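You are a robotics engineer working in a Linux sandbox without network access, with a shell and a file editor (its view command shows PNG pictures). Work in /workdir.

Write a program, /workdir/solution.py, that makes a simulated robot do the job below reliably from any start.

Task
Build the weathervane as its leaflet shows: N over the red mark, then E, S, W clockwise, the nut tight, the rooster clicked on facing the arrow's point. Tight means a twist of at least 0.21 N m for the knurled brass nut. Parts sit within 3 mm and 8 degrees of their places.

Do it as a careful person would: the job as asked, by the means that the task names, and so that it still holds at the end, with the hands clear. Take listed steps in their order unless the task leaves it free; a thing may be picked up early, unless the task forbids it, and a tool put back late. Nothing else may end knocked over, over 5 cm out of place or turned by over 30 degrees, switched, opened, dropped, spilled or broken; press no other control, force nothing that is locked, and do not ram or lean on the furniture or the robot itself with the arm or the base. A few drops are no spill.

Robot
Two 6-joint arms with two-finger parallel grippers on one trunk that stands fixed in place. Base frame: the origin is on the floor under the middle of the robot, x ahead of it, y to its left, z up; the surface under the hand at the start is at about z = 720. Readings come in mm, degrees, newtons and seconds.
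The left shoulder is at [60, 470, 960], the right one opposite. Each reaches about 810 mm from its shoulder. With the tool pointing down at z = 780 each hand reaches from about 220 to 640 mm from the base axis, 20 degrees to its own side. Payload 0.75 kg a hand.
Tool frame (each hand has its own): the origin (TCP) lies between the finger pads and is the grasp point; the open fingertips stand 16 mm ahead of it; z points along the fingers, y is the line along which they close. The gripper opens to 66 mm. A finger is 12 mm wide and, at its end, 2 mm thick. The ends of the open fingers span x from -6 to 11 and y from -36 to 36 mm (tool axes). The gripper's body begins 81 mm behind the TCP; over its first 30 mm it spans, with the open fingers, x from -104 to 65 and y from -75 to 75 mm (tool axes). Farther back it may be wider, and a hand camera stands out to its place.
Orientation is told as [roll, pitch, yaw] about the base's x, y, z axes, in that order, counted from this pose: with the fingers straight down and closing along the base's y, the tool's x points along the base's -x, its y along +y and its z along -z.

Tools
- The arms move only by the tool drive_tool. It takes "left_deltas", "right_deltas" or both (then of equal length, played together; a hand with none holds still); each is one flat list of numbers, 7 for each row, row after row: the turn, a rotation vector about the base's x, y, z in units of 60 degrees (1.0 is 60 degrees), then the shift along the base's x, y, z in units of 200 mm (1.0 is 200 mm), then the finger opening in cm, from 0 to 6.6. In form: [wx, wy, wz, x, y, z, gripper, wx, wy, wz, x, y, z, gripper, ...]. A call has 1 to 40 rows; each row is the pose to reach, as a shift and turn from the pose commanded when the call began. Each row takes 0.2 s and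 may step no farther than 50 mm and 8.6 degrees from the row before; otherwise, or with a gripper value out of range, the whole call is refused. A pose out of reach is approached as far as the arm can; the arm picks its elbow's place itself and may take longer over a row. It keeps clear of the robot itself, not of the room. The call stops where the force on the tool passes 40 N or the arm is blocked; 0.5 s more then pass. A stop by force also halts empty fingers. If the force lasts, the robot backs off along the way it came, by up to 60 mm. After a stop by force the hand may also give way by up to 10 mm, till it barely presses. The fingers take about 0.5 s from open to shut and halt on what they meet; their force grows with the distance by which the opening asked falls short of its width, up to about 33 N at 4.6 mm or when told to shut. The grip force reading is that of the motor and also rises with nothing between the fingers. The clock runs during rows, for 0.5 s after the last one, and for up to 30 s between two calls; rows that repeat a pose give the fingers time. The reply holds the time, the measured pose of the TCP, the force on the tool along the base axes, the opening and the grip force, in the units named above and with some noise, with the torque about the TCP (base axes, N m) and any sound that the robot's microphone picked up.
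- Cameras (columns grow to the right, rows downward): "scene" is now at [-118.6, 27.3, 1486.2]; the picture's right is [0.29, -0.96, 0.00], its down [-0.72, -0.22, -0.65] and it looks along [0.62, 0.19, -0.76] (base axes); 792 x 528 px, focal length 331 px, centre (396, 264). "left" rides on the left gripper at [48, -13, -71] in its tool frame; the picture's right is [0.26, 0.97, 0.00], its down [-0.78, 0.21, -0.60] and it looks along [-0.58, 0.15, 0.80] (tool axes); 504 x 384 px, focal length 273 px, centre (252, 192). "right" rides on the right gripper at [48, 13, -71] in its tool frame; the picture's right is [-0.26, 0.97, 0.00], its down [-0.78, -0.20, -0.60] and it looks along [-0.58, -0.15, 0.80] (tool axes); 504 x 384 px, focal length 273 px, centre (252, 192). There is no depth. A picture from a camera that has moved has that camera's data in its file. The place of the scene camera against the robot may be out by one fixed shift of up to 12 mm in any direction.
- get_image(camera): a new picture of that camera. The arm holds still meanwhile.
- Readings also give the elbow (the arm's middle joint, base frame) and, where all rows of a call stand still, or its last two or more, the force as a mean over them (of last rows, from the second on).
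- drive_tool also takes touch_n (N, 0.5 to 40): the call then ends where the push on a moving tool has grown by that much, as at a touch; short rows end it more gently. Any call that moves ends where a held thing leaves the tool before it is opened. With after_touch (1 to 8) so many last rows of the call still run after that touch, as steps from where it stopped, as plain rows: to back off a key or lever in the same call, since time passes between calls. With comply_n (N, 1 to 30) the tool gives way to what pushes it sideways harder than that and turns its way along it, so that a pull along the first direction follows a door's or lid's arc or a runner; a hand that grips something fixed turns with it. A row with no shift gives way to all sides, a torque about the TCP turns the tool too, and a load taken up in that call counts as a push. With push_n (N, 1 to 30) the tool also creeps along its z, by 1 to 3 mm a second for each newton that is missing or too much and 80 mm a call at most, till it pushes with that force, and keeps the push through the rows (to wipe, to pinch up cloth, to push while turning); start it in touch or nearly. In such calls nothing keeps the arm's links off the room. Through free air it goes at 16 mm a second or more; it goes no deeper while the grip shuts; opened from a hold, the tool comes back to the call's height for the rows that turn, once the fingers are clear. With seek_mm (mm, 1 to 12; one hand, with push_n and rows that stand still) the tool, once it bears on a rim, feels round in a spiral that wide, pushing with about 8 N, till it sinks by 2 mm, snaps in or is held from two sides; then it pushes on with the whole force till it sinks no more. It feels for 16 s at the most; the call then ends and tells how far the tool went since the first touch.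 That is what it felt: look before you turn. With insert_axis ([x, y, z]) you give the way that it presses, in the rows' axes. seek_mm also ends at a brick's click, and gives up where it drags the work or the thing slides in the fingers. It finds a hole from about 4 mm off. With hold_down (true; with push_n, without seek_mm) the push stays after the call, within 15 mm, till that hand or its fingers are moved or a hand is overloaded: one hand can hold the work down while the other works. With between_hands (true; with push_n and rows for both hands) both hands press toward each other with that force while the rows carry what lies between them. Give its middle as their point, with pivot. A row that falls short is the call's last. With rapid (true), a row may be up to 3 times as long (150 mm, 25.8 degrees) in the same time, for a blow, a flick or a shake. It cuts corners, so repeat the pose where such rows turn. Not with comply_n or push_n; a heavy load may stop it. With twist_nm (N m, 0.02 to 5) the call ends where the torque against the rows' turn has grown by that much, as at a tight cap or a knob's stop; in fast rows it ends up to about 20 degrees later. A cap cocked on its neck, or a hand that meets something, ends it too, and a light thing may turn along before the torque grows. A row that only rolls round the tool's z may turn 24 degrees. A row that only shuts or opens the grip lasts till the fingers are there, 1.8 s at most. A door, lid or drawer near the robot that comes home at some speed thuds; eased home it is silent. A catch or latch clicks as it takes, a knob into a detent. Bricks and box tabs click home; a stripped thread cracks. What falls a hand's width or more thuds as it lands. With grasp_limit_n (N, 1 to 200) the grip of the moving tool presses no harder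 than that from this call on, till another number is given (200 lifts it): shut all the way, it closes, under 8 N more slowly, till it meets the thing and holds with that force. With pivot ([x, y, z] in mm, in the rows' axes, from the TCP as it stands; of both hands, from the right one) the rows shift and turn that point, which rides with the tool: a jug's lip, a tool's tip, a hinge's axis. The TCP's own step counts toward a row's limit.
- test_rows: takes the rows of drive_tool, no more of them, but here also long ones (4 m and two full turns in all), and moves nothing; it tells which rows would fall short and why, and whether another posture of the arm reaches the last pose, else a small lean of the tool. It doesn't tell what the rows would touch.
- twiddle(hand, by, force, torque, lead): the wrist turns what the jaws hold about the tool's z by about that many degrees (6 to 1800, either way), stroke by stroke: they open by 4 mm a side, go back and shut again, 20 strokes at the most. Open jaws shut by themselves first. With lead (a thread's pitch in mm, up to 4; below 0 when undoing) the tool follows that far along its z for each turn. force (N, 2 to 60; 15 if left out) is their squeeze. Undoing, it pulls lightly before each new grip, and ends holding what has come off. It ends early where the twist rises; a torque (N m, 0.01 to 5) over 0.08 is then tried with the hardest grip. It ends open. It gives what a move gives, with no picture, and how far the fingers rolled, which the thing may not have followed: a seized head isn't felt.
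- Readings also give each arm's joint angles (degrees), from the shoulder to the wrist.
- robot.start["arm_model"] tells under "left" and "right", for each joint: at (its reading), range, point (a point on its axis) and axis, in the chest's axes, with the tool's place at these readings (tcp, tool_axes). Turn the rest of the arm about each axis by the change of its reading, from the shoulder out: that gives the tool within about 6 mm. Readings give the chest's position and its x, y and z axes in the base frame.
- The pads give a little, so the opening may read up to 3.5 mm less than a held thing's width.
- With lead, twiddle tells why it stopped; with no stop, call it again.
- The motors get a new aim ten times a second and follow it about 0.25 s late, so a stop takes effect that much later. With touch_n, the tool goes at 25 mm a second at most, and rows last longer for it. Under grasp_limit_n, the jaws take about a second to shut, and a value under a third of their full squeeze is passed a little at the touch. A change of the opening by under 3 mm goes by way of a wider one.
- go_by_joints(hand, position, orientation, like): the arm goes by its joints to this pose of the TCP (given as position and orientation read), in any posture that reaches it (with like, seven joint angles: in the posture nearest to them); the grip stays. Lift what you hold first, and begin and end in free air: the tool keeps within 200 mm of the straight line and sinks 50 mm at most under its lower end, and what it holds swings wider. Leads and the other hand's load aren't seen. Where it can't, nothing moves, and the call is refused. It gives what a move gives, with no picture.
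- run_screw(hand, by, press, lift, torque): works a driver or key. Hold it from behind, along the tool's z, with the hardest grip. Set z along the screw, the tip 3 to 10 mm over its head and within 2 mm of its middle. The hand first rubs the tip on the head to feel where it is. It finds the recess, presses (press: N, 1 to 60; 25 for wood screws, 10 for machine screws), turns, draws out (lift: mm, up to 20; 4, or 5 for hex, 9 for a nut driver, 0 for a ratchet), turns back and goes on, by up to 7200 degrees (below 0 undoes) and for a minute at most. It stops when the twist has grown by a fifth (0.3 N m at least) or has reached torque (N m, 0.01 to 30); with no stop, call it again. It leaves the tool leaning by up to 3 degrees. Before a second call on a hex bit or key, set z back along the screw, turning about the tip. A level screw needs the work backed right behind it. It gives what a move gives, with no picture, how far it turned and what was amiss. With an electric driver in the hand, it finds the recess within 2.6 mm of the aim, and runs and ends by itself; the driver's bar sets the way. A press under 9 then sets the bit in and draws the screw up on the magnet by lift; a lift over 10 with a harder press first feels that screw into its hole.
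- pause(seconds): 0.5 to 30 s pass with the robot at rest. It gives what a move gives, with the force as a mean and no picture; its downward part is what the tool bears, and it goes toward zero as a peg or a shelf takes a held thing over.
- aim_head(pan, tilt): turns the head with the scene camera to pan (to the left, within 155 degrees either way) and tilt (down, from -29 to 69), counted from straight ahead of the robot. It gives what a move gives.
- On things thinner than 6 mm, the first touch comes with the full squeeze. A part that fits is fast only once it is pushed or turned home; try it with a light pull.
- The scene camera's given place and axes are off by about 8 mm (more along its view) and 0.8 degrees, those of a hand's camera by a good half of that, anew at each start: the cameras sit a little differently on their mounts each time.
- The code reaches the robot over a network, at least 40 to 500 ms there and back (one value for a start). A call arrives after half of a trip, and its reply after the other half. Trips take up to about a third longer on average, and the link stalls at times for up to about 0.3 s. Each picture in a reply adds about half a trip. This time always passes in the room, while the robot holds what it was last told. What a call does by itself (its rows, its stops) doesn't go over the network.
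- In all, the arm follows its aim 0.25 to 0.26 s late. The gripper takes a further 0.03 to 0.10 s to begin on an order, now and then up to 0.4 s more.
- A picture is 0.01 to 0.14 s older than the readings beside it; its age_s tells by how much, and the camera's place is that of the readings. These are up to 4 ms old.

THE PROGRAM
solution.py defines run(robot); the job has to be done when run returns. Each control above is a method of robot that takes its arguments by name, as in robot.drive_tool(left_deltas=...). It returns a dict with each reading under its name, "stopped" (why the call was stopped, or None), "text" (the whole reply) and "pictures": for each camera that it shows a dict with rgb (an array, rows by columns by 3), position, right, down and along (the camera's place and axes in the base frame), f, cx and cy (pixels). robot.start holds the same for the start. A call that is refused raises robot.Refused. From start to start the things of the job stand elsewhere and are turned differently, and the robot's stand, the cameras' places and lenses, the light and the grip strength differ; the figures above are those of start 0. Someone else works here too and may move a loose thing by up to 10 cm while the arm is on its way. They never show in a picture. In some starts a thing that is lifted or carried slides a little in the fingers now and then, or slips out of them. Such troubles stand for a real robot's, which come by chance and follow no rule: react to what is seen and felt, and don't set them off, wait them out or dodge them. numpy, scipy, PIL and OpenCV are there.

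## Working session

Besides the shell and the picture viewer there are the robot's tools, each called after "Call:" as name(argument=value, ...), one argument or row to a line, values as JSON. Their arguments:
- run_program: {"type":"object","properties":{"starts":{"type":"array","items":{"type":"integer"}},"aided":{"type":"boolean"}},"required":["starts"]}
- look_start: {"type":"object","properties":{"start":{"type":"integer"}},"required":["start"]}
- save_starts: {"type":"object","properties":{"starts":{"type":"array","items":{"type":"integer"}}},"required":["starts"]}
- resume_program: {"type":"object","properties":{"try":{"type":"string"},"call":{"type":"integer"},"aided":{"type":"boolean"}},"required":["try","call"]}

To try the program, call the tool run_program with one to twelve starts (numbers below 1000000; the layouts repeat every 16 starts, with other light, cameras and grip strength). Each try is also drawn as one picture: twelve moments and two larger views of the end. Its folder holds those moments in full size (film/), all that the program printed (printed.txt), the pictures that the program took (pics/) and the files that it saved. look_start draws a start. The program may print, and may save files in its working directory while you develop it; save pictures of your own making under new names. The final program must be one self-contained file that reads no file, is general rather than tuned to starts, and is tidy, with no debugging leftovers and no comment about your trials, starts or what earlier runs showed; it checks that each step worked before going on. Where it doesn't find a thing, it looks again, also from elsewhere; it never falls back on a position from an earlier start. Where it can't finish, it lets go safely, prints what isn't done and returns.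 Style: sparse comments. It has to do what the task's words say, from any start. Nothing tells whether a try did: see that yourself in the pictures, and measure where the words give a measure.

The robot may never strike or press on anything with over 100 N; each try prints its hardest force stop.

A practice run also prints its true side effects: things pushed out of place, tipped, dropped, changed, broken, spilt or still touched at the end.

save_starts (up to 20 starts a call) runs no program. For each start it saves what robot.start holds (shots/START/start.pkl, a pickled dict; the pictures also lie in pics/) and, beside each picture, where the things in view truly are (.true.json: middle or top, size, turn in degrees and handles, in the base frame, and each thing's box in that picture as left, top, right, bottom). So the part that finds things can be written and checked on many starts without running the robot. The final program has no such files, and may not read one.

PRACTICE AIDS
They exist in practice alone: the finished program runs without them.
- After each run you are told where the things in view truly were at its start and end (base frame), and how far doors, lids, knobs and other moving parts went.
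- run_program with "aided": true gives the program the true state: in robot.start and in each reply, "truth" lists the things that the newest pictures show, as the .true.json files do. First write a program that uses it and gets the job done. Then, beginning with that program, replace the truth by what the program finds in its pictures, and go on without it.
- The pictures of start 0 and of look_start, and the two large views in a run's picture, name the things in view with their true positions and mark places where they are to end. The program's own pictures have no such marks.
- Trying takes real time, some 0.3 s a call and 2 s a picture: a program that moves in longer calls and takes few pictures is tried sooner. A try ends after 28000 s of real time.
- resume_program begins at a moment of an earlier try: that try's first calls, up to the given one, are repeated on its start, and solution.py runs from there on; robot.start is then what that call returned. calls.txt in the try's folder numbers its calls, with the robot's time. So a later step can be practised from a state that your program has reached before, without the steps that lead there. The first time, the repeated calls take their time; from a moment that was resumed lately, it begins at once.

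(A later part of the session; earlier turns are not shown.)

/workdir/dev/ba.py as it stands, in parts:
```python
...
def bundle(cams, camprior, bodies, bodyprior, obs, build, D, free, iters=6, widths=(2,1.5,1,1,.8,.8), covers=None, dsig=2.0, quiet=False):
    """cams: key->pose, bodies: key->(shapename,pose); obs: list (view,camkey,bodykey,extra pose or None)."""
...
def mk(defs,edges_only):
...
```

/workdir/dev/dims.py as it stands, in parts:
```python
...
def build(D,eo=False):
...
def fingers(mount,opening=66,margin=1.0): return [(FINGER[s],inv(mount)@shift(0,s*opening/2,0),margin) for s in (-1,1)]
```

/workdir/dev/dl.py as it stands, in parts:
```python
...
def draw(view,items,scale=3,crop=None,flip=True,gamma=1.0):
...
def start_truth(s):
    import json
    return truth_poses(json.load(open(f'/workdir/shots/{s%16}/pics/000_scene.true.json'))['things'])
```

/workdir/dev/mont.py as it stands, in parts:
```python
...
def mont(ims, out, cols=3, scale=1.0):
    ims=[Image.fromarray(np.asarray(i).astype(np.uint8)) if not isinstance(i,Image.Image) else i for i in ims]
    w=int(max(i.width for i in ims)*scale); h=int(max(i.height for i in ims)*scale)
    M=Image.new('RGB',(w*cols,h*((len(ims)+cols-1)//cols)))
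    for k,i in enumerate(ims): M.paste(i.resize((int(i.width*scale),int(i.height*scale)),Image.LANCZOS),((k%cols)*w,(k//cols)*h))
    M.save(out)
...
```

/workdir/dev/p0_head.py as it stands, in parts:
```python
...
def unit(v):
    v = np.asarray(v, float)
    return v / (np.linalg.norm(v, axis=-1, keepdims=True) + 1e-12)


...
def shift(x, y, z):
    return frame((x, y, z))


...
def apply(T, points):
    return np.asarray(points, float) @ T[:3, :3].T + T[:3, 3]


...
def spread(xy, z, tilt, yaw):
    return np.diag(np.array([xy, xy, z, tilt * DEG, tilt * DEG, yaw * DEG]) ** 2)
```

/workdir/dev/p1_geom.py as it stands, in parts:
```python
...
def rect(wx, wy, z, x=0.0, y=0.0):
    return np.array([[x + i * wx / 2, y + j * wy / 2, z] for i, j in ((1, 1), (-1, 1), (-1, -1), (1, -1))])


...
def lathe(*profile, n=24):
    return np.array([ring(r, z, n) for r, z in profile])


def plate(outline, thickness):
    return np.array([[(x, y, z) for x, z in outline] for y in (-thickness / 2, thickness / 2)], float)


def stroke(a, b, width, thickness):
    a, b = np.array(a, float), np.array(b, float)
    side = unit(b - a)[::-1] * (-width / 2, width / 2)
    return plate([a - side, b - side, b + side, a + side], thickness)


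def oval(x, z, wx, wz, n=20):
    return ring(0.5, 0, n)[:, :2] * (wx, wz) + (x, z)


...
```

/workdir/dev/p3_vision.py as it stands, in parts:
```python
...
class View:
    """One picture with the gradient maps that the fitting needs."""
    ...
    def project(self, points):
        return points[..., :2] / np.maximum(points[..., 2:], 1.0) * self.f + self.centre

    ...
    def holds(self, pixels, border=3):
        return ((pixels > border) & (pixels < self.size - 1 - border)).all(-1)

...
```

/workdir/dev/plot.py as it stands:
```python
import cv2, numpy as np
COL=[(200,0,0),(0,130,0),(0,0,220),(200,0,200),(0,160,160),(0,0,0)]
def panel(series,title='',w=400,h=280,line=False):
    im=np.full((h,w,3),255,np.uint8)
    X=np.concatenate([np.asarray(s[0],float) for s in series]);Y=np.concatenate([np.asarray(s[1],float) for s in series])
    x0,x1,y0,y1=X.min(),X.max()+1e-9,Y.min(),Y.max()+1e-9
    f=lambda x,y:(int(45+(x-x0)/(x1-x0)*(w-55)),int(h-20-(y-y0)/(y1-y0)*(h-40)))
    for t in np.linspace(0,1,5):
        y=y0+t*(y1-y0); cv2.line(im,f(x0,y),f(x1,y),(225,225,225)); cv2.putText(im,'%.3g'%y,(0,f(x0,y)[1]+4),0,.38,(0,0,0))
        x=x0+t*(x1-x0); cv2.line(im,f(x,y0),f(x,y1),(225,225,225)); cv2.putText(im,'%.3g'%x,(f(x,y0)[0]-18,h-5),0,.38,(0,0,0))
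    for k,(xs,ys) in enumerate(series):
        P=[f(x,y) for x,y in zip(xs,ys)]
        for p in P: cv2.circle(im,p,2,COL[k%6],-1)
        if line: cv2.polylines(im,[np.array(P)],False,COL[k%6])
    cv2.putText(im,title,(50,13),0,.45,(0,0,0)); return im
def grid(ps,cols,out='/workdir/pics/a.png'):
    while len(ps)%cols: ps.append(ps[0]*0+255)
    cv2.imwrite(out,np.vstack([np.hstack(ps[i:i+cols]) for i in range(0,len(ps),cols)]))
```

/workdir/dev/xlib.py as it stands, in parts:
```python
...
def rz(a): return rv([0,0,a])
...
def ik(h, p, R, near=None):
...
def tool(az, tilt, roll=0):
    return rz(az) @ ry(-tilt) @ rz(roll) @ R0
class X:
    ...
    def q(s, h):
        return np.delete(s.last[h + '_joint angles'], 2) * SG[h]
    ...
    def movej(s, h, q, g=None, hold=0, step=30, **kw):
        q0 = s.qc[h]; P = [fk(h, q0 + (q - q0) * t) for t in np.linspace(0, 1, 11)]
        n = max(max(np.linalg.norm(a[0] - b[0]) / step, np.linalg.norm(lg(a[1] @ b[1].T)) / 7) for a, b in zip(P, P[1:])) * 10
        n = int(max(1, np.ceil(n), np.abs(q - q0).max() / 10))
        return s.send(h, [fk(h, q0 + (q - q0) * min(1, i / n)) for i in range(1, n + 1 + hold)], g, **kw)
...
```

View /workdir/pics/a.png

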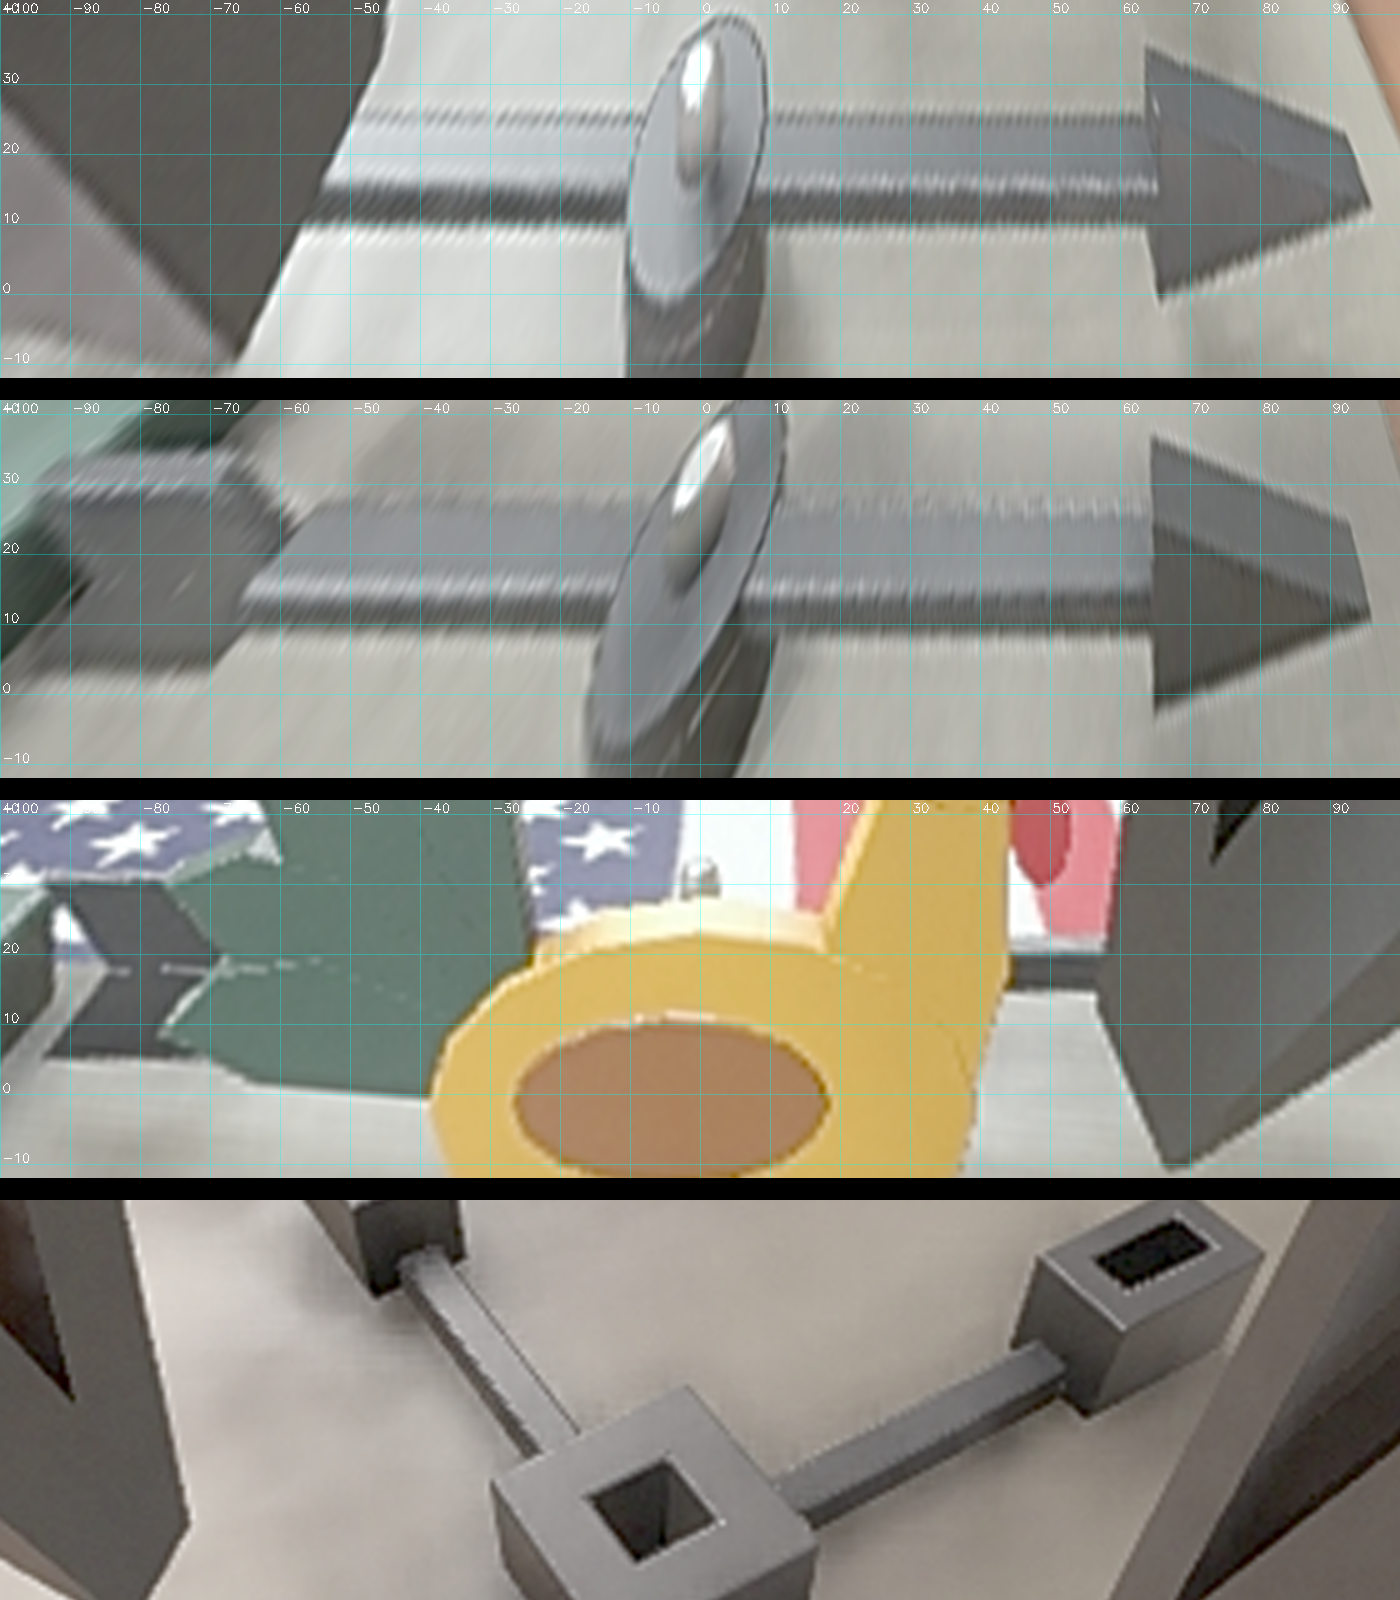

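```bash
cd /workdir/dev; cat > a7.py <<'EOF'
from dims import *
cams0,bodies0,D0=pickle.load(open('ba1.pkl','rb')); mounts=pickle.load(open('mounts.pkl','rb')); S0=build(D0)
D=dict(xa=5,x0=3,x1=8,ew=13.8,el=21.8,sw=5.8,sl=13,sc=66.2,xh=23.6,xo=9.2,
 ar=8.8,ah=22.7,apr=2.6,apz=32,aw=5,az0=15,az1=20,hx=64,hp=95,hb=13,hw2=4,tx0=-94,tx1=-86,tx2=-70,tx3=-60,th=12.7,tw=4,
 lt=5,tbw=12,b0=14,b1=17,bw=28,sk=4.6,
 n1=11,n2=48.5,n3=10,n4=19, e1=-9,e2=12,e3=48,e4=34,e5=19,e6=8.5, w1=16,w2=49.3,w3=8,w4=17.5,w5=42,
 s0x=11.5,s0z=44,s1x=5,s1z=48,s2x=-4.5,s2z=48,s3x=-9.5,s3z=44,s4x=-9.5,s4z=38,s5x=-4,s5z=34.5,s6x=5.5,s6z=33,s7x=10.7,s7z=29,s8x=10.7,s8z=23,s9x=5,s9z=19,sax=-4,saz=19,sbx=-10,sbz=23,
 rt=6,rr=7.8,rz1=15,rr2=5,rz2=21,lg0=4.5,lg1=6,bx=0,bz=45,bwx=52,bwz=32,gx=-3.3,gz=45.5,gwx=30,gwz=15.5,gt=7,hdx=24.5,hdz=80,hdr=13.4,
 k0x=10,k0z=57,k1x=18.3,k1z=79,k2x=28.5,k2z=76,k3x=28.7,k3z=58,k4x=25,k4z=42,cx=23.7,cz=89.5,cd=6,cdz=2,cw=7,chh=12,ct=5,wx=31.7,wz=71,tt=5,
 t0x=-16.3,t0z=58,t1x=-18,t1z=76,t2x=-24,t2z=87,t3x=-32,t3z=91,t4x=-32,t4z=76,t5x=-35,t5z=79,t6x=-44,t6z=79,t7x=-39.5,t7z=68,t8x=-42,t8z=68.5,t9x=-51,t9z=66,tax=-45,taz=58,tbx=-46,tbz=57,tcx=-51.5,tcz=52,tdx=-43,tdz=47.5,tex=-24,tez=46.5)
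def b2(D,eo=False):
    g=type('G',(),D); o={}; P=lambda n:(D[n+'x'],D[n+'z'])
    S=[box(g.xh,g.xh,0,16)];M=[(rect(g.xo,g.xo,16),UP)]
    for k in range(4):
        a,b=g.xh/2,77-g.el
        S+=[apply(rz(90*k),box(b-a,g.xa,g.x0,g.x1,(a+b)/2)),apply(rz(90*k),box(g.el,g.ew,0,16,77-g.el/2))]; M+=[(apply(rz(90*k),rect(g.sl,g.sw,16,g.sc)),UP)]
    o['cross']=(S,M)
    z=(g.az0+g.az1)/2
    o['arrow']=([lathe((g.ar,0),(g.ar,g.ah)),lathe((g.apr,g.ah),(g.apr,g.apz),(1,34),n=12),box(g.hx-g.tx3+4,g.aw,g.az0,g.az1,(g.hx+g.tx3-4)/2),
        plate([(g.hx,z-g.hb),(g.hp,z),(g.hx,z+g.hb)],g.hw2)]+[plate([(g.tx0,z+s*g.th),(g.tx1,z),(g.tx3,z),(g.tx2,z+s*g.th)],g.tw) for s in (-1,1)],[])
    foot=[box(g.tbw,g.lt,0,g.b0),box(g.bw,g.lt,g.b0,g.b1)]
    st=lambda *p:[stroke(a,b,g.sk,g.lt) for a,b in zip(p,p[1:])]
    o['N']=(foot+st((-g.n1,16),(-g.n1,50))+st((g.n1,16),(g.n1,50))+st((-g.n3,g.n2),(g.n3,g.n4)),[],1)
    o['E']=(foot+st((g.e1,16),(g.e1,g.e3+g.sk/2))+st((g.e1,g.e3),(g.e2,g.e3))+st((g.e1,g.e4),(g.e6,g.e4))+st((g.e1,g.e5),(g.e2,g.e5)),[],1)
    o['W']=(foot+st((-g.w1,g.w2),(-g.w3,g.w4),(0,g.w5),(g.w3,g.w4),(g.w1,g.w2)),[],1)
    pts=[np.array(P('s'+c)) for c in '0123456789ab']
    o['S']=(foot+[stroke(a-unit(b-a)*.8,b+unit(b-a)*.8,g.sk,g.lt) for a,b in zip(pts,pts[1:])],[],1)
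    T=lambda s:[P('t'+c) for c in s]
    o['rooster']=([lathe((g.rr,0),(g.rr,g.rz1),(g.rr2,g.rz2),n=16),plate([(-g.lg0,g.rz2),(g.lg0,g.rz2),(g.lg1,32),(-g.lg1,32)],g.rt),plate(oval(g.bx,g.bz,g.bwx,g.bwz),g.rt),plate(oval(g.gx,g.gz,g.gwx,g.gwz),g.gt),
        plate(oval(g.hdx,g.hdz,g.hdr,g.hdr,12),g.rt),plate([P('k%d'%i) for i in range(5)],g.rt),plate(oval(g.wx,g.wz,5.5,11,10),g.ct),plate([(30,83),(39,80),(30,78.3)],4)]
        +[plate(oval(g.cx+i*g.cd,g.cz-abs(i)*g.cdz,g.cw,g.chh,10),g.ct) for i in (-1,0,1)]
        +[plate(T('01234')+[(-28,50)],g.tt),plate(T('567')+[(-27,52),(-27,70)],g.tt),plate(T('89a')+[(-27,49),(-28,60)],g.tt),plate(T('bcde')+[(-28,54)],g.tt)],[])
    return mk(o,eo)
if __name__=='__main__':
    S=b2(D); cams={};cp={};bodies={};bp={};obs=[];views={}
    for st,run in ((0,'005_start0'),(7,'005_start7'),(8,'005_start8'),(1,'008_start1')):
        L=pickle.load(open(f'../runs/{run}/log.pkl','rb')); T=start_truth(st); T['rooster']=T['rooster']@shift(6.5,0,0)
        for k in S:
            P=bodies0[st,k][1] if (st,k) in bodies0 else T[k]; bodies[st,k]=(k,P); bp[st,k]=(P,spread(.5 if k not in('arrow','rooster') else 1.5,.2,.5,.7))
        for i in range(len(L)):
            if (st,i) not in cams0: continue
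            h=L[i][1]; v=View(L[i][2]['pictures'][h]); n=0
            for k in S:
                pose=inv(cams0[st,i])@bodies[st,k][1]
                if st==1 and k=='rooster' and i>7: continue
                if np.linalg.norm(pose[:3,3])<(260 if st==1 else 215) and pose[2,3]>50 and v.holds(v.project(pose[:3,3]),-30): obs.append((v,(st,i),(st,k),None,h)); n+=1
            if n: v.smooth=None; views[st,i]=v; cams[st,i]=cams0[st,i]; cp[st,i]=(cams0[st,i],spread(.3,.3,.08,.08))
    print(len(obs),len(views))
    def covers(ob,S):
        st=ob[1][0]; return fingers(mounts[st,ob[4]])+[(S0[k],inv(cams[ob[1]])@bodies0[st,k][1],0) for k in ('base','board')]+[(S[k],inv(cams[ob[1]])@bodies[st,k][1],0) for k in ('rooster',) if k!=ob[2][1]]
    bundle(cams,cp,bodies,bp,obs,b2,D,list(D),iters=9,widths=(2,1.5,1.2,1,1,.8),covers=covers,dsig=.7)
    pickle.dump((cams,bodies,D),open('ba2.pkl','wb')); S=b2(D)
    mont([draw(views[1,i],[(S[b[1]],inv(cams[1,i])@bodies[b][1]) for b in bodies if b[0]==1],4,crop=(170,100,340,270)) for i in (0,1,2,3,5,7)],'../pics/a.png',3,0.85)
EOF
time python3 a7.py
```

```text
53 18
{'cross': 0.75, 'E': 0.78, 'N': 0.79, 'W': 0.73, 'S': 0.69, 'rooster': 0.72, 'arrow': 0.75}
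xa=5.33(0.06), x0=5.58(0.12), x1=5.68(0.08), ew=13.55(0.06), el=21.61(0.06), sw=5.95(0.11), sl=13.11(0.16), sc=66.15(0.09), xh=23.57(0.08), xo=9.22(0.21), ar=8.87(0.06), ah=22.46(0.21), apr=2.74(0.09), apz=32.14(0.29), aw=4.61(0.07), az0=16.12(0.19), az1=21.36(0.17), hx=64.31(0.12), hp=93.84(0.19), hb=12.59(0.16), hw2=4.64(0.08), tx0=-93.53(0.45), tx1=-84.92(0.46), tx2=-69.05(0.44), tx3=-59.07(0.57), th=12.68(0.18), tw=2.05(0.16), lt=4.62(0.02), tbw=12.02(0.24), b0=16.31(0.12), b1=16.68(0.10), bw=27.73(0.10), sk=4.66(0.03), n1=11.05(0.03), n2=49.02(0.21), n3=11.29(0.13), n4=18.60(0.25), e1=-9.83(0.12), e2=11.39(0.13), e3=48.47(0.16), e4=33.45(0.16), e5=18.25(0.17), e6=7.38(0.14), w1=16.30(0.05), w2=49.58(0.15), w3=7.95(0.06), w4=17.79(0.18), w5=41.55(0.16), s0x=10.70(0.18), s0z=43.90(0.18), s1x=4.30(0.37), s1z=48.10(0.20), s2x=-4.52(0.34), s2z=48.09(0.21), s3x=-10.19(0.17), s3z=43.43(0.18), s4x=-9.75(0.19), s4z=37.56(0.29), s5x=-4.05(0.54), s5z=34.40(0.25), s6x=5.20(0.41), s6z=32.81(0.23), s7x=10.40(0.13), s7z=28.98(0.19), s8x=10.67(0.15), s8z=23.21(0.29), s9x=4.95(0.47), s9z=19.16(0.26), sax=-3.87(0.44), saz=19.06(0.28), sbx=-9.97(0.13), sbz=23.22(0.20), rt=5.91(0.13), rr=7.84(0.07), rz1=15.06(0.21), rr2=4.17(0.43), rz2=18.97(0.27), lg0=4.16(0.19), lg1=6.17(0.32), bx=-0.08(0.11), bz=45.34(0.11), bwx=51.71(0.20), bwz=33.37(0.17), gx=-3.00(0.15), gz=46.20(0.16), gwx=29.74(0.29), gwz=15.56(0.21), gt=6.61(0.29), hdx=24.85(0.16), hdz=80.75(0.17), hdr=13.92(0.17), k0x=9.97(0.32), k0z=57.01(0.66), k1x=18.43(0.31), k1z=78.95(0.66), k2x=28.73(0.21), k2z=76.00(0.70), k3x=28.73(0.17), k3z=58.46(0.58), k4x=24.58(0.32), k4z=42.11(0.68), cx=23.80(0.14), cz=90.62(0.19), cd=6.25(0.06), cdz=1.99(0.18), cw=6.18(0.14), chh=11.71(0.24), ct=4.60(0.14), wx=31.92(0.14), wz=71.37(0.18), tt=4.32(0.13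), t0x=-16.60(0.20), t0z=57.69(0.44), t1x=-18.82(0.22), t1z=76.20(0.50), t2x=-24.62(0.32), t2z=87.29(0.33), t3x=-32.88(0.21), t3z=91.68(0.22), t4x=-31.86(0.25), t4z=75.99(0.70), t5x=-36.09(0.31), t5z=79.78(0.23), t6x=-45.06(0.26), t6z=79.75(0.22), t7x=-39.77(0.38), t7z=68.03(0.64), t8x=-43.12(0.36), t8z=68.90(0.25), t9x=-51.55(0.28), t9z=65.91(0.25), tax=-44.79(0.54), taz=58.80(0.44), tbx=-46.48(0.33), tbz=57.62(0.31), tcx=-51.65(0.30), tcz=52.00(0.30), tdx=-42.92(0.58), tdz=47.16(0.28), tex=-24.06(0.70), tez=45.74(0.29)
real	1m2.806s
user	1m6.780s
sys	0m0.415s
```

View /workdir/pics/a.png

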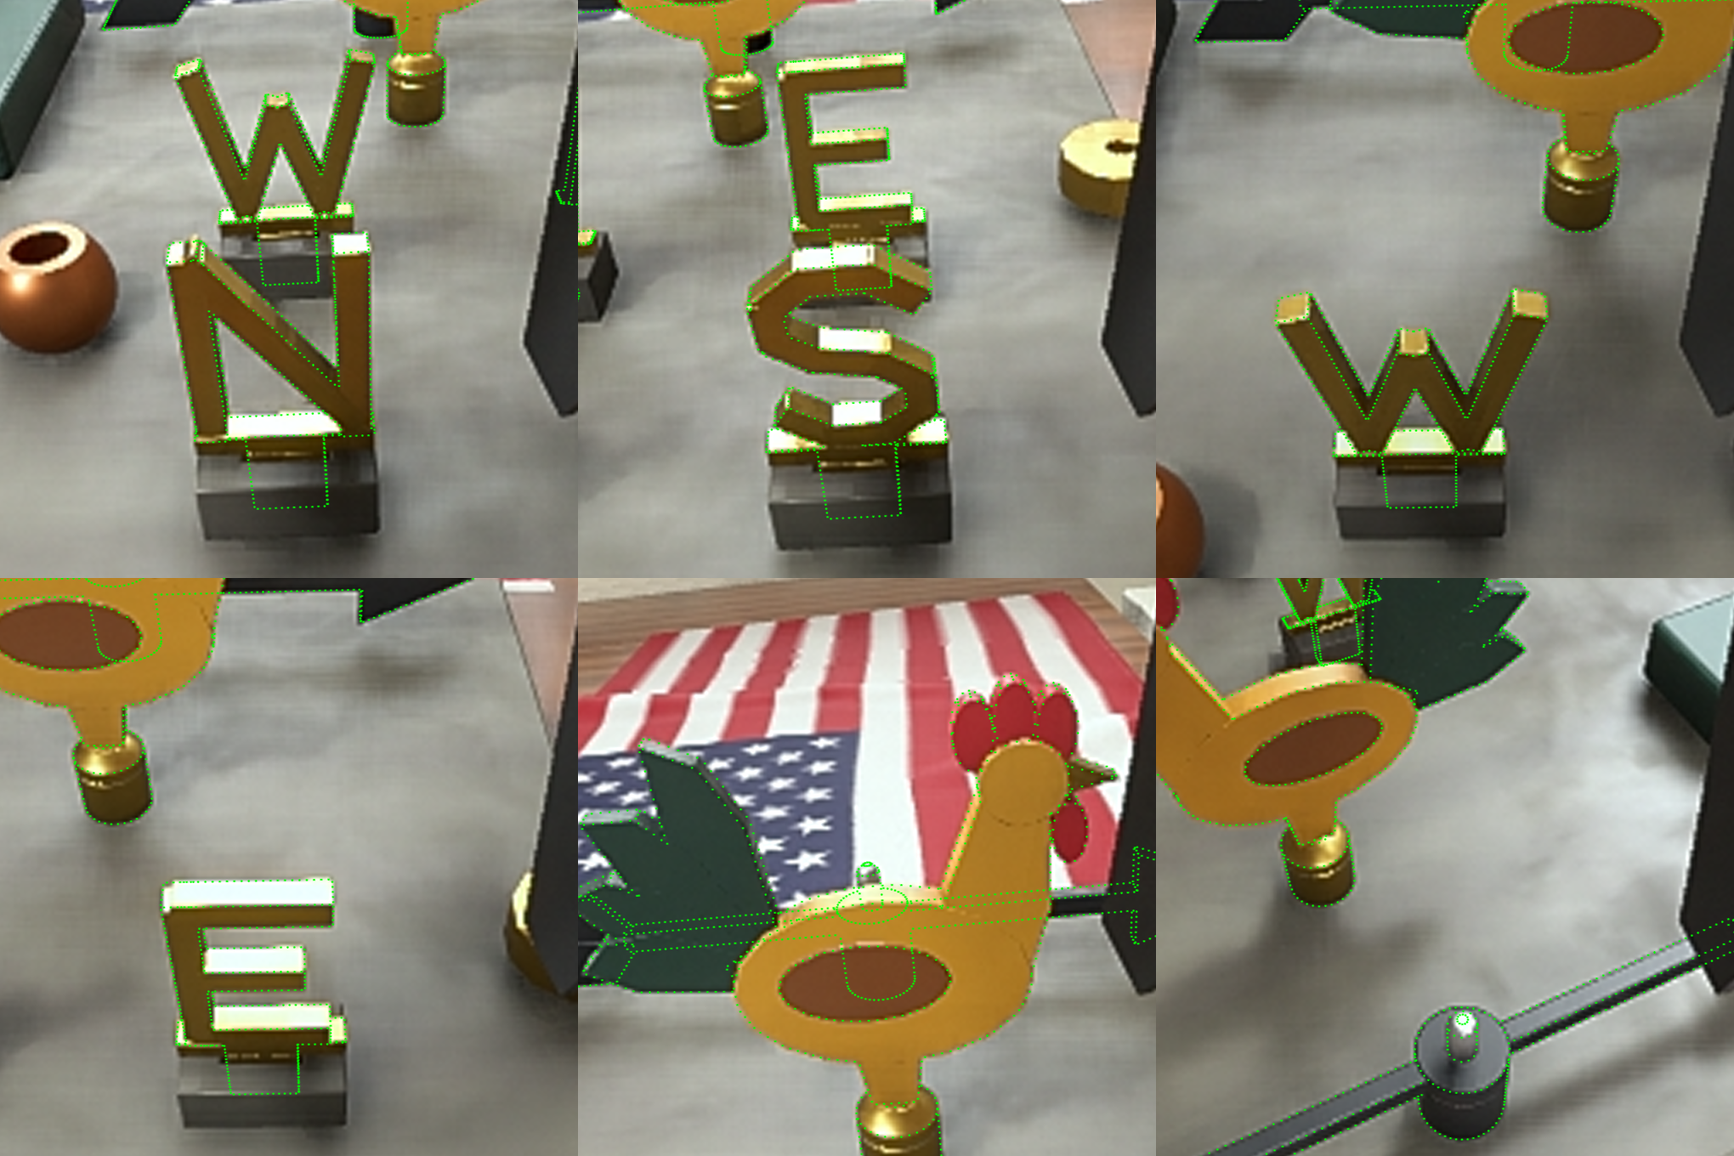

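```bash
cd /workdir/dev; cat > a5.py <<'EOF'
from dims import *
L=pickle.load(open('../runs/008_start1/log.pkl','rb'))
M=pickle.load(open('../runs/008_start1/moves.pkl','rb'))
import xlib
ims=[]
for i in (23,24,25,26):
    rep=L[i][2]; print(rep.keys())
    v=View(rep['pictures']['right']); ims.append(draw(v,[],2,gamma=.55))
mont(ims,'../pics/a.png',2,.8)
for m in M[-14:]: print(m[0],m[3]['left_position'],m[3]['left_orientation'])
print(L[23][2]['pictures']['right']['position'],L[23][2]['pictures']['right']['right'])
EOF
python3 a5.py
```

```text
dict_keys(['stopped', 'text', 'taken', 'truth', 'pictures'])
dict_keys(['stopped', 'text', 'taken', 'truth', 'pictures'])
dict_keys(['stopped', 'text', 'taken', 'truth', 'pictures'])
dict_keys(['stopped', 'text', 'taken', 'truth', 'pictures'])
left [380.9, 62.1, 1023.9] [-0.5, 0.4, -49.6]
right [380.9, 61.6, 1024.2] [-0.5, 0.4, -49.7]
left [380.9, 60.7, 1021.2] [0.4, 0.1, 10.1]
left [379.9, 61.4, 1023.5] [0.5, -0.6, 50.0]
left [332.9, 17.0, 1090.6] [-1.9, -68.3, -68.7]
left [343.1, 336.6, 1117.0] [-3.9, -7.4, -0.2]
right [343.3, 337.0, 1118.6] [-3.9, -7.5, 0.0]
left [454.4, 396.8, 1147.7] [-0.4, -53.1, -10.2]
left [454.8, 398.3, 1147.6] [-0.1, -53.2, -10.4]
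left [454.7, 398.8, 1147.5] [-0.4, -53.3, -10.2]
left [454.5, 398.3, 1147.5] [-0.8, -53.3, -10.0]
left [454.5, 400.5, 1147.7] [-0.2, -53.4, -9.9]
left [454.1, 398.9, 1147.7] [-0.5, -53.4, -10.1]
left [453.9, 399.6, 1147.6] [0.0, -53.5, -10.5]
[ 120.5 -117.4 1118.5] [-0.56  0.8   0.2 ]
```

View /workdir/pics/a.png

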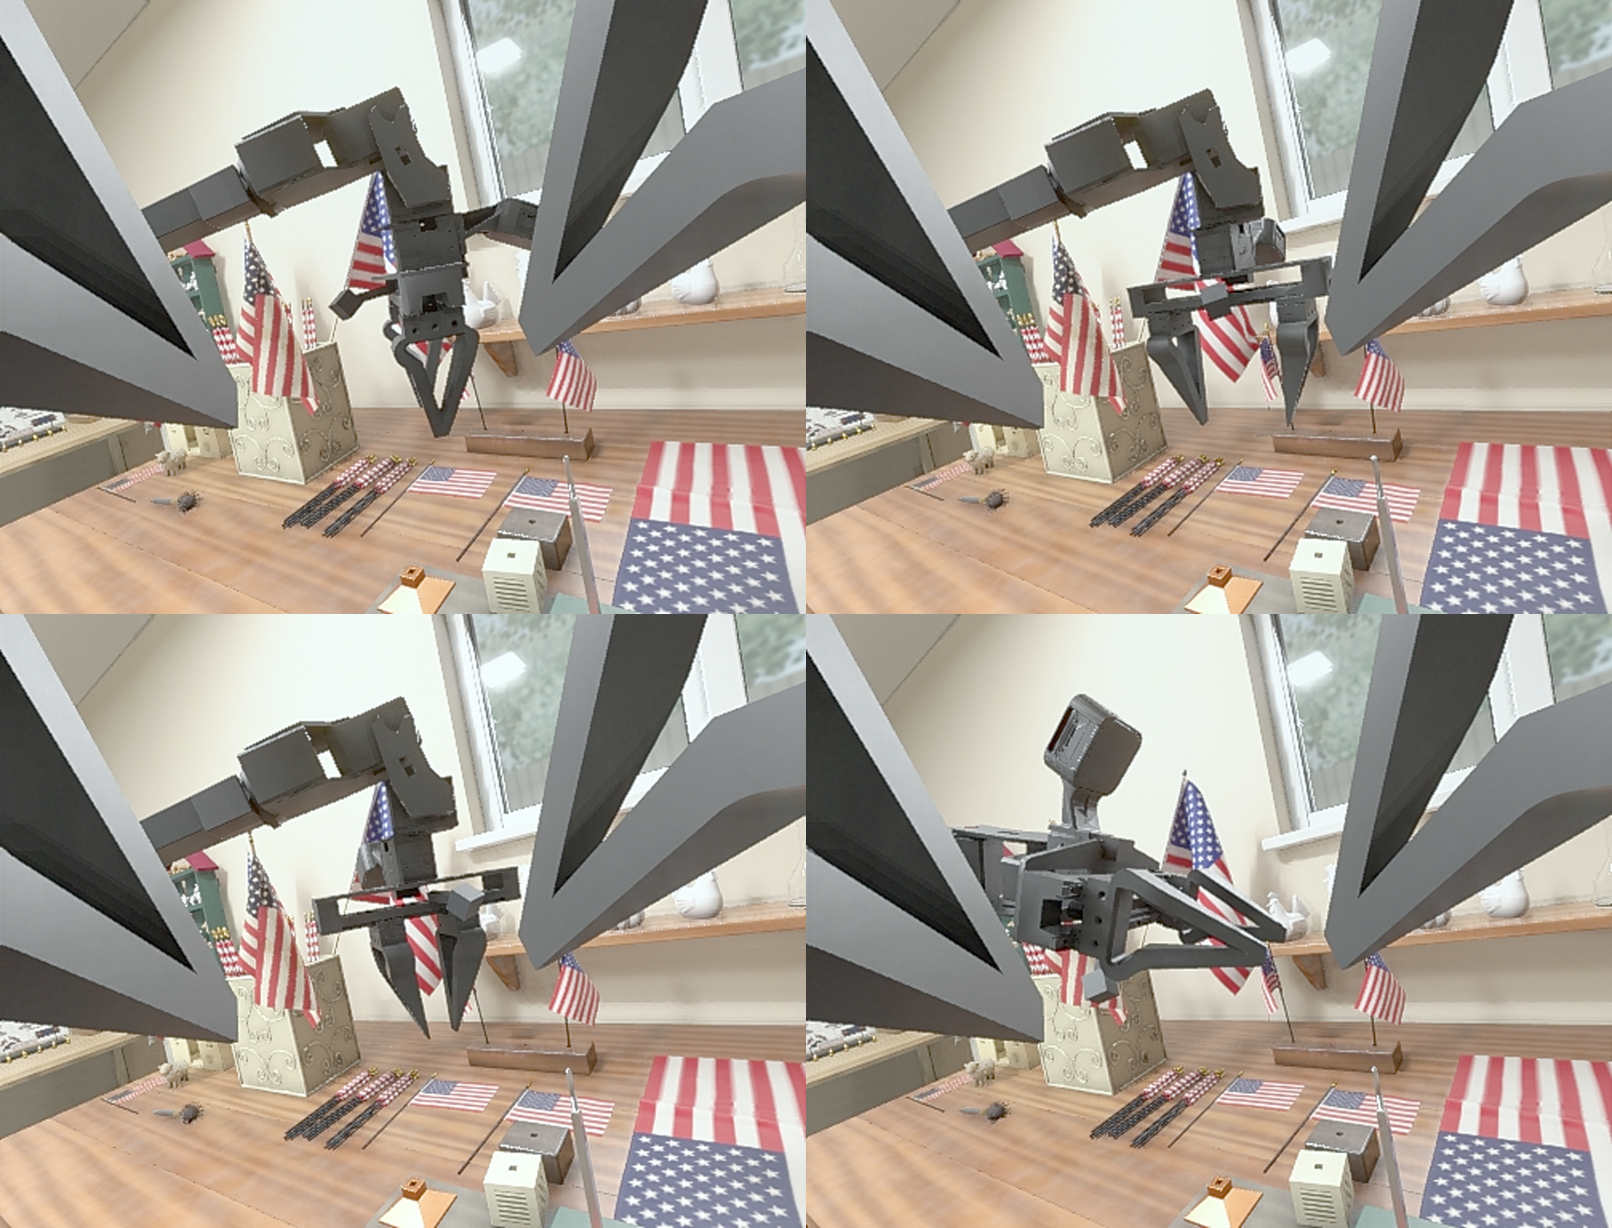

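```bash
cd /workdir/dev; cat > e2.py <<'EOF'
def run(robot):
    x = X(robot); h='right'; rec=[]
    home = {h: np.array([sg*25., -15, 95, 0, 90, sg*25]) for h, sg in (('left', -1), ('right', 1))}
    x.movej('left', home['left'])
    q0 = ik(h, [430, 0, 930], tool(50, 50)); print(q0)
    x.movej(h, q0)
    def show(tag, r):
        p, R = x.pose(h); q = ik(h, p, R, q0)
        print(tag, 't %.1f' % r['t'], r[h+'_position'], r[h+'_orientation'], np.round(x.q(h) - q0, 2), np.round(q - q0, 2), r[h+'_force'])
        rec.append((tag, r['t'], x.qc[h] - q0, x.q(h) - q0, q - q0, np.array(r[h+'_force'])))
    show('arr', x.last)
    for k in range(5):
        x.last = robot.pause(seconds=0.5 if k < 3 else 5); show('pause', x.last)
    for k in range(2):
        pic = robot.get_image(camera=h)['pictures'][h]; print(repr(pic['position']), repr(pic['right']), pic['f'], pic.keys())
    for k in range(4): show('same', x.movej(h, q0))
    for k in range(2): show('same5', x.movej(h, q0, hold=5))
    print(x.last['text'])
    s = 0
    for d in [.25]*8 + [-.25]*16 + [.25]*16:
        s += d; r = x.movej(h, q0 + s*np.array([.3, 1, .3, .3, .4, .3])); show('step %.2f' % s, r)
    pickle.dump(rec, open('rec.pkl', 'wb'))
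EOF
cat xlib.py e2.py > ../solution.py
```

```text
(no output)
```

Call:
run_program(
  starts=[1],
  aided=true,
)

```text
start 1: the program ran to its end; ended at 61 s after 55 calls; force stops 0; side effects: none; picture: runs/009_start1/film.png
truly, at the start (base frame, mm): weathervane base middle [488.0, 11.0, 831.0], turned -90.0 degrees; louvred cupola middle [544.0, 114.0, 755.0], turned 11.0 degrees; copper roof middle [502.0, 231.0, 746.0], turned -90.0 degrees; large copper ball middle [283.0, -11.0, 743.0], turned -15.0 degrees; compass cross middle [367.0, 180.0, 737.0], turned -90.0 degrees; small copper ball middle [369.0, -72.0, 739.0], turned 105.0 degrees; north letter middle [321.0, -120.0, 754.0], turned -90.0 degrees; east letter middle [383.0, -190.0, 754.0], turned -90.0 degrees; south letter middle [321.0, -190.0, 754.0], turned -90.0 degrees; west letter middle [383.0, -120.0, 754.0], turned -90.0 degrees; vane arrow middle [523.0, -149.0, 746.0], turned -90.0 degrees; knurled brass nut middle [410.0, -249.0, 736.0], turned -166.0 degrees; painted rooster middle [458.0, -149.0, 777.0], turned -90.0 degrees; grey parts board middle [418.0, 11.0, 730.0], turned -90.0 degrees; single flag base middle [640.0, 125.0, 741.0], turned -90.0 degrees
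truly, at the end (base frame, mm): weathervane base middle [488.0, 11.0, 831.0], turned -90.0 degrees; louvred cupola middle [544.0, 114.0, 755.0], turned 11.0 degrees; copper roof middle [502.0, 231.0, 746.0], turned -90.0 degrees; large copper ball middle [283.0, -11.0, 743.0], turned -15.0 degrees; compass cross middle [367.0, 180.0, 737.0], turned -90.0 degrees; small copper ball middle [369.0, -72.0, 739.0], turned 105.0 degrees; north letter middle [321.0, -120.0, 754.0], turned -90.0 degrees; east letter middle [383.0, -190.0, 754.0], turned -90.0 degrees; south letter middle [321.0, -190.0, 754.0], turned -90.0 degrees; west letter middle [383.0, -120.0, 754.0], turned -90.0 degrees; vane arrow middle [523.0, -149.0, 746.0], turned -90.0 degrees; knurled brass nut middle [410.0, -249.0, 736.0], turned -166.0 degrees; painted rooster middle [458.0, -149.0, 777.0], turned -90.0 degrees; grey parts board middle [418.0, 11.0, 730.0], turned -90.0 degrees; single flag base middle [640.0, 125.0, 741.0], turned -90.0 degrees; long-staffed vintage flag cloth middle [624.0, 555.0, 1067.0]
2 -0.3   3.83  0.24 -5.2 ] [-0.7  -0.14 -0.15  3.67  0.08 -5.02] [-1.0, -1.1, -8.0]
step -1.75 t 48.5 [434.8, -2.2, 933.6] [-1.0, -50.4, 51.4] [-0.7  -0.12 -0.4   3.23  0.04 -4.6 ] [-0.69 -0.18 -0.24  3.14 -0.08 -4.43] [1.7, 1.0, -6.2]
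step -1.50 t 49.3 [434.9, -2.2, 934.0] [-1.0, -50.4, 51.3] [-0.7  -0.12 -0.4   3.03  0.04 -4.3 ] [-0.67 -0.21 -0.29  2.69 -0.   -3.91] [-0.4, -0.9, -5.9]
step -1.25 t 50.1 [434.4, -1.8, 934.1] [-0.4, -50.4, 50.8] [-0.7  -0.12 -0.4   4.03  0.04 -4.9 ] [-0.68 -0.22 -0.29  3.88 -0.01 -4.77] [5.1, 8.5, -1.9]
step -1.00 t 50.9 [434.3, -1.8, 934.1] [-0.3, -50.4, 50.7] [-0.7  -0.12 -0.4   3.93  0.04 -4.8 ] [-0.68 -0.23 -0.28  3.99 -0.01 -4.82] [4.5, 5.2, -0.9]
step -0.75 t 51.8 [433.7, -1.7, 933.7] [-0.7, -50.3, 50.8] [-0.5  -0.12 -0.3   2.13  0.14 -3.  ] [-0.47 -0.22 -0.25  1.52  0.12 -2.32] [1.7, 2.7, -1.6]
step -0.50 t 52.8 [431.9, -1.4, 932.8] [-0.2, -50.0, 50.3] [-0.3  -0.12 -0.3   1.73  0.44 -2.1 ] [-0.32 -0.25 -0.19  1.73  0.39 -2.11] [1.5, 1.7, 0.2]
step -0.25 t 53.6 [431.8, -1.5, 932.6] [-0.1, -50.0, 50.2] [-0.3  -0.12 -0.3   1.73  0.54 -2.1 ] [-0.33 -0.25 -0.14  1.85  0.33 -2.16] [4.1, 4.2, 4.5]
step 0.00 t 54.5 [431.1, -2.1, 931.5] [0.3, -49.6, 49.7] [-0.3  -0.12 -0.3   2.23  0.84 -2.2 ] [-0.31 -0.25 -0.13  2.2   0.72 -2.18] [-3.6, -5.1, 0.9]
step 0.25 t 55.3 [429.3, -0.7, 929.5] [0.5, -49.4, 50.1] [-0.2  -0.02 -0.3   4.63  0.84 -4.8 ] [-0.25 -0.05 -0.15  4.47  0.68 -4.61] [-1.2, -1.5, 3.7]
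step 0.50 t 56.1 [428.5, -1.2, 927.0] [0.6, -48.9, 49.9] [-0.2   0.18 -0.3   4.43  1.04 -4.5 ] [-0.19  0.1  -0.15  4.22  1.03 -4.19] [-0.8, -3.0, 2.5]
step 0.75 t 56.9 [428.1, -1.9, 924.2] [1.0, -48.7, 49.3] [-0.2   0.28 -0.    3.73  0.84 -3.4 ] [-0.18  0.26  0.09  3.88  0.84 -3.45] [2.5, 2.6, 4.5]
step 1.00 t 57.7 [426.8, -1.7, 919.9] [0.9, -48.2, 49.2] [-0.    0.68  0.1   2.63  0.94 -2.1 ] [ 0.03  0.62  0.11  2.4   0.99 -1.77] [-0.4, -2.1, 3.8]
step 1.25 t 58.6 [425.8, -2.0, 914.8] [0.8, -47.6, 49.2] [ 0.1   1.08  0.1   2.03  1.24 -1.3 ] [ 0.15  1.05  0.16  1.72  1.14 -1.  ] [-2.0, -5.1, 3.2]
step 1.50 t 59.4 [424.0, -1.2, 913.9] [1.2, -47.4, 49.3] [ 0.2   1.18  0.1   3.93  1.24 -3.3 ] [ 0.18  1.08  0.2   3.95  1.2  -3.23] [1.7, 2.8, 4.9]
step 1.75 t 60.2 [424.0, -1.9, 909.5] [1.2, -47.0, 49.2] [ 0.2   1.58  0.1   3.53  1.24 -2.7 ] [ 0.15  1.47  0.27  3.75  1.14 -2.96] [1.4, -1.0, 3.2]
step 2.00 t 61.0 [423.0, -2.1, 906.7] [1.1, -46.6, 49.1] [ 0.3   1.78  0.2   2.73  1.34 -1.8 ] [ 0.31  1.68  0.31  2.56  1.34 -1.62] [1.1, 0.6, 3.9]
```

```bash
cd /workdir/runs/009_start1; head -40 printed.txt | cut -c1-260; cd ../../dev; cat > a5.py <<'EOF'
import pickle,numpy as np
from plot import *
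R=pickle.load(open('../runs/009_start1/rec.pkl','rb'))[12:]
grid([panel([([r[2][j] for r in R],[r[k][j] for r in R]) for k in (3,4)],'j%d'%j,line=True) for j in range(6)],3)
EOF
python3 a5.py
```

```text
[52.40390788 25.51842495 93.70325871 -9.73221788 10.95710863 11.10383434]
arr t 5.8 [430.3, -2.4, 934.2] [0.2, -49.3, 49.6] [-0.2  -0.52 -0.5   1.83  1.64 -1.8 ] [-0.18 -0.57 -0.35  1.48  1.6  -1.33] [2.1, 2.2, 5.3]
pause t 6.9 [430.0, -2.1, 933.7] [0.0, -49.4, 50.0] [-0.1  -0.42 -0.4   1.63  1.54 -1.8 ] [-0.17 -0.53 -0.25  1.75  1.34 -1.85] [0.7, 0.8, 4.8]
pause t 8.0 [429.8, -1.9, 933.3] [0.0, -49.3, 50.0] [-0.1  -0.42 -0.4   1.63  1.44 -1.8 ] [-0.14 -0.48 -0.32  1.71  1.45 -1.79] [1.3, 1.5, 5.6]
pause t 9.1 [429.7, -1.9, 933.0] [0.0, -49.3, 50.0] [-0.1  -0.42 -0.4   1.63  1.44 -1.8 ] [-0.13 -0.46 -0.28  1.64  1.4  -1.71] [0.4, -0.1, 3.8]
pause t 14.7 [429.2, -2.2, 931.5] [0.0, -49.2, 50.1] [-0.1  -0.32 -0.3   1.63  1.44 -1.8 ] [-0.13 -0.4  -0.11  1.95  1.26 -2.08] [-0.2, -0.3, 3.7]
pause t 20.3 [428.8, -2.2, 930.2] [0.0, -49.1, 50.1] [-0.1  -0.22 -0.2   1.63  1.34 -1.8 ] [-0.1  -0.31 -0.04  1.78  1.2  -1.89] [-0.4, -1.3, 3.4]
array([365.4, -58.6, 940.5]) array([-0.6335,  0.7495,  0.1923]) 272.7 dict_keys(['position', 'right', 'down', 'along', 'f', 'cx', 'cy', 'age_s', 'rgb'])
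array([365.4, -58.6, 940.5]) array([-0.6335,  0.7495,  0.1923]) 272.7 dict_keys(['position', 'right', 'down', 'along', 'f', 'cx', 'cy', 'age_s', 'rgb'])
same t 21.5 [428.7, -2.2, 930.0] [0.0, -49.1, 50.1] [-0.1  -0.22 -0.2   1.63  1.34 -1.8 ] [-0.09 -0.3  -0.01  1.72  1.17 -1.82] [-1.0, -1.9, 3.3]
same t 22.3 [428.7, -2.2, 929.8] [0.0, -49.0, 50.1] [-0.1  -0.22 -0.2   1.63  1.34 -1.8 ] [-0.09 -0.27 -0.07  1.83  1.3  -1.92] [-1.8, -1.0, 3.1]
same t 23.1 [428.7, -2.2, 929.7] [0.0, -49.0, 50.1] [-0.1  -0.22 -0.2   1.63  1.34 -1.8 ] [-0.09 -0.26 -0.07  1.82  1.29 -1.91] [-1.0, -2.3, 2.7]
same t 23.9 [428.5, -2.2, 929.7] [-0.1, -49.0, 50.1] [-0.1  -0.22 -0.2   1.63  1.34 -1.8 ] [-0.02 -0.28 -0.04  1.11  1.3  -1.18] [-1.5, -2.5, 3.2]
same5 t 25.8 [428.5, -2.2, 929.5] [-0.1, -49.0, 50.1] [-0.1  -0.12 -0.2   1.63  1.34 -1.8 ] [-0.02 -0.26 -0.02  1.09  1.27 -1.16] [-0.8, -2.1, 2.9]
same5 t 27.6 [428.4, -2.2, 929.2] [-0.1, -49.0, 50.1] [-0.1  -0.12 -0.1   1.63  1.34 -1.8 ] [-0.01 -0.24  0.01  1.02  1.22 -1.08] [-1.3, -1.2, 2.3]
t: 27.6
left_position: [343.1, 338.0, 1121.6]
left_orientation: [-4.1, -8.1, 0.4]
left_force: [5.2, -2.2, 0.9]
left_mean force: [4.8, -2.59, 1.66]
left_moment: [0.08, 0.04, 0.04]
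left_opening: 65.9
left_grip_force: 0.0
left_joint angles: [24.8, -13.9, 0.0, 93.7, 0.3, 91.2, 24.8]
left_elbow: [45.2, 476.0, 1267.3]
right_position: [428.4, -2.2, 929.2]
right_orientation: [-0.1, -49.0, 50.1]
right_force: [-1.3, -1.2, 2.3]
right_mean force: [-1.3, -1.93, 2.25]
right_moment: [-0.07, 0.07, -0.02]
right_opening: 66.1
right_grip_force: 0.1
right_joint angles: [52.3, 25.4, 0.0, 93.6, -8.1, 12.3, 9.3]
right_elbow: [173.7, -325.4, 1206.0]
right joints allow a turn about the tool's z of: [170.0, -180.0]
chest position: [0.1, -0.0, 960.1]
chest axes: [[1.0, 0.0, 0.0], [0.0, 1.0, 0.0], [0.0, 0.0, 1.0]]
head pan, tilt: [-1.0, 47.6]
step 0.25 t 28.5 [428.9, -1.6, 929.8] [-0.1, -49.3, 50.1] [-0.   -0.12 -0.1   0.83  0.94 -0.9 ] [-0.01 -0.21 -0.    0.75  0.9  -0.82] [1.1, 0.5, 5.4]
step 0.50 t 29.3 [427.9, -1.3, 927.7] [0.4, -49.1, 49.8] [-0.    0.08 -0.1   2.13  0.94 -2.  ] [-0.01 -0.06  0.08  2.07  0.82 -1.9 ] [2.5, 3.0, 5.7]
```

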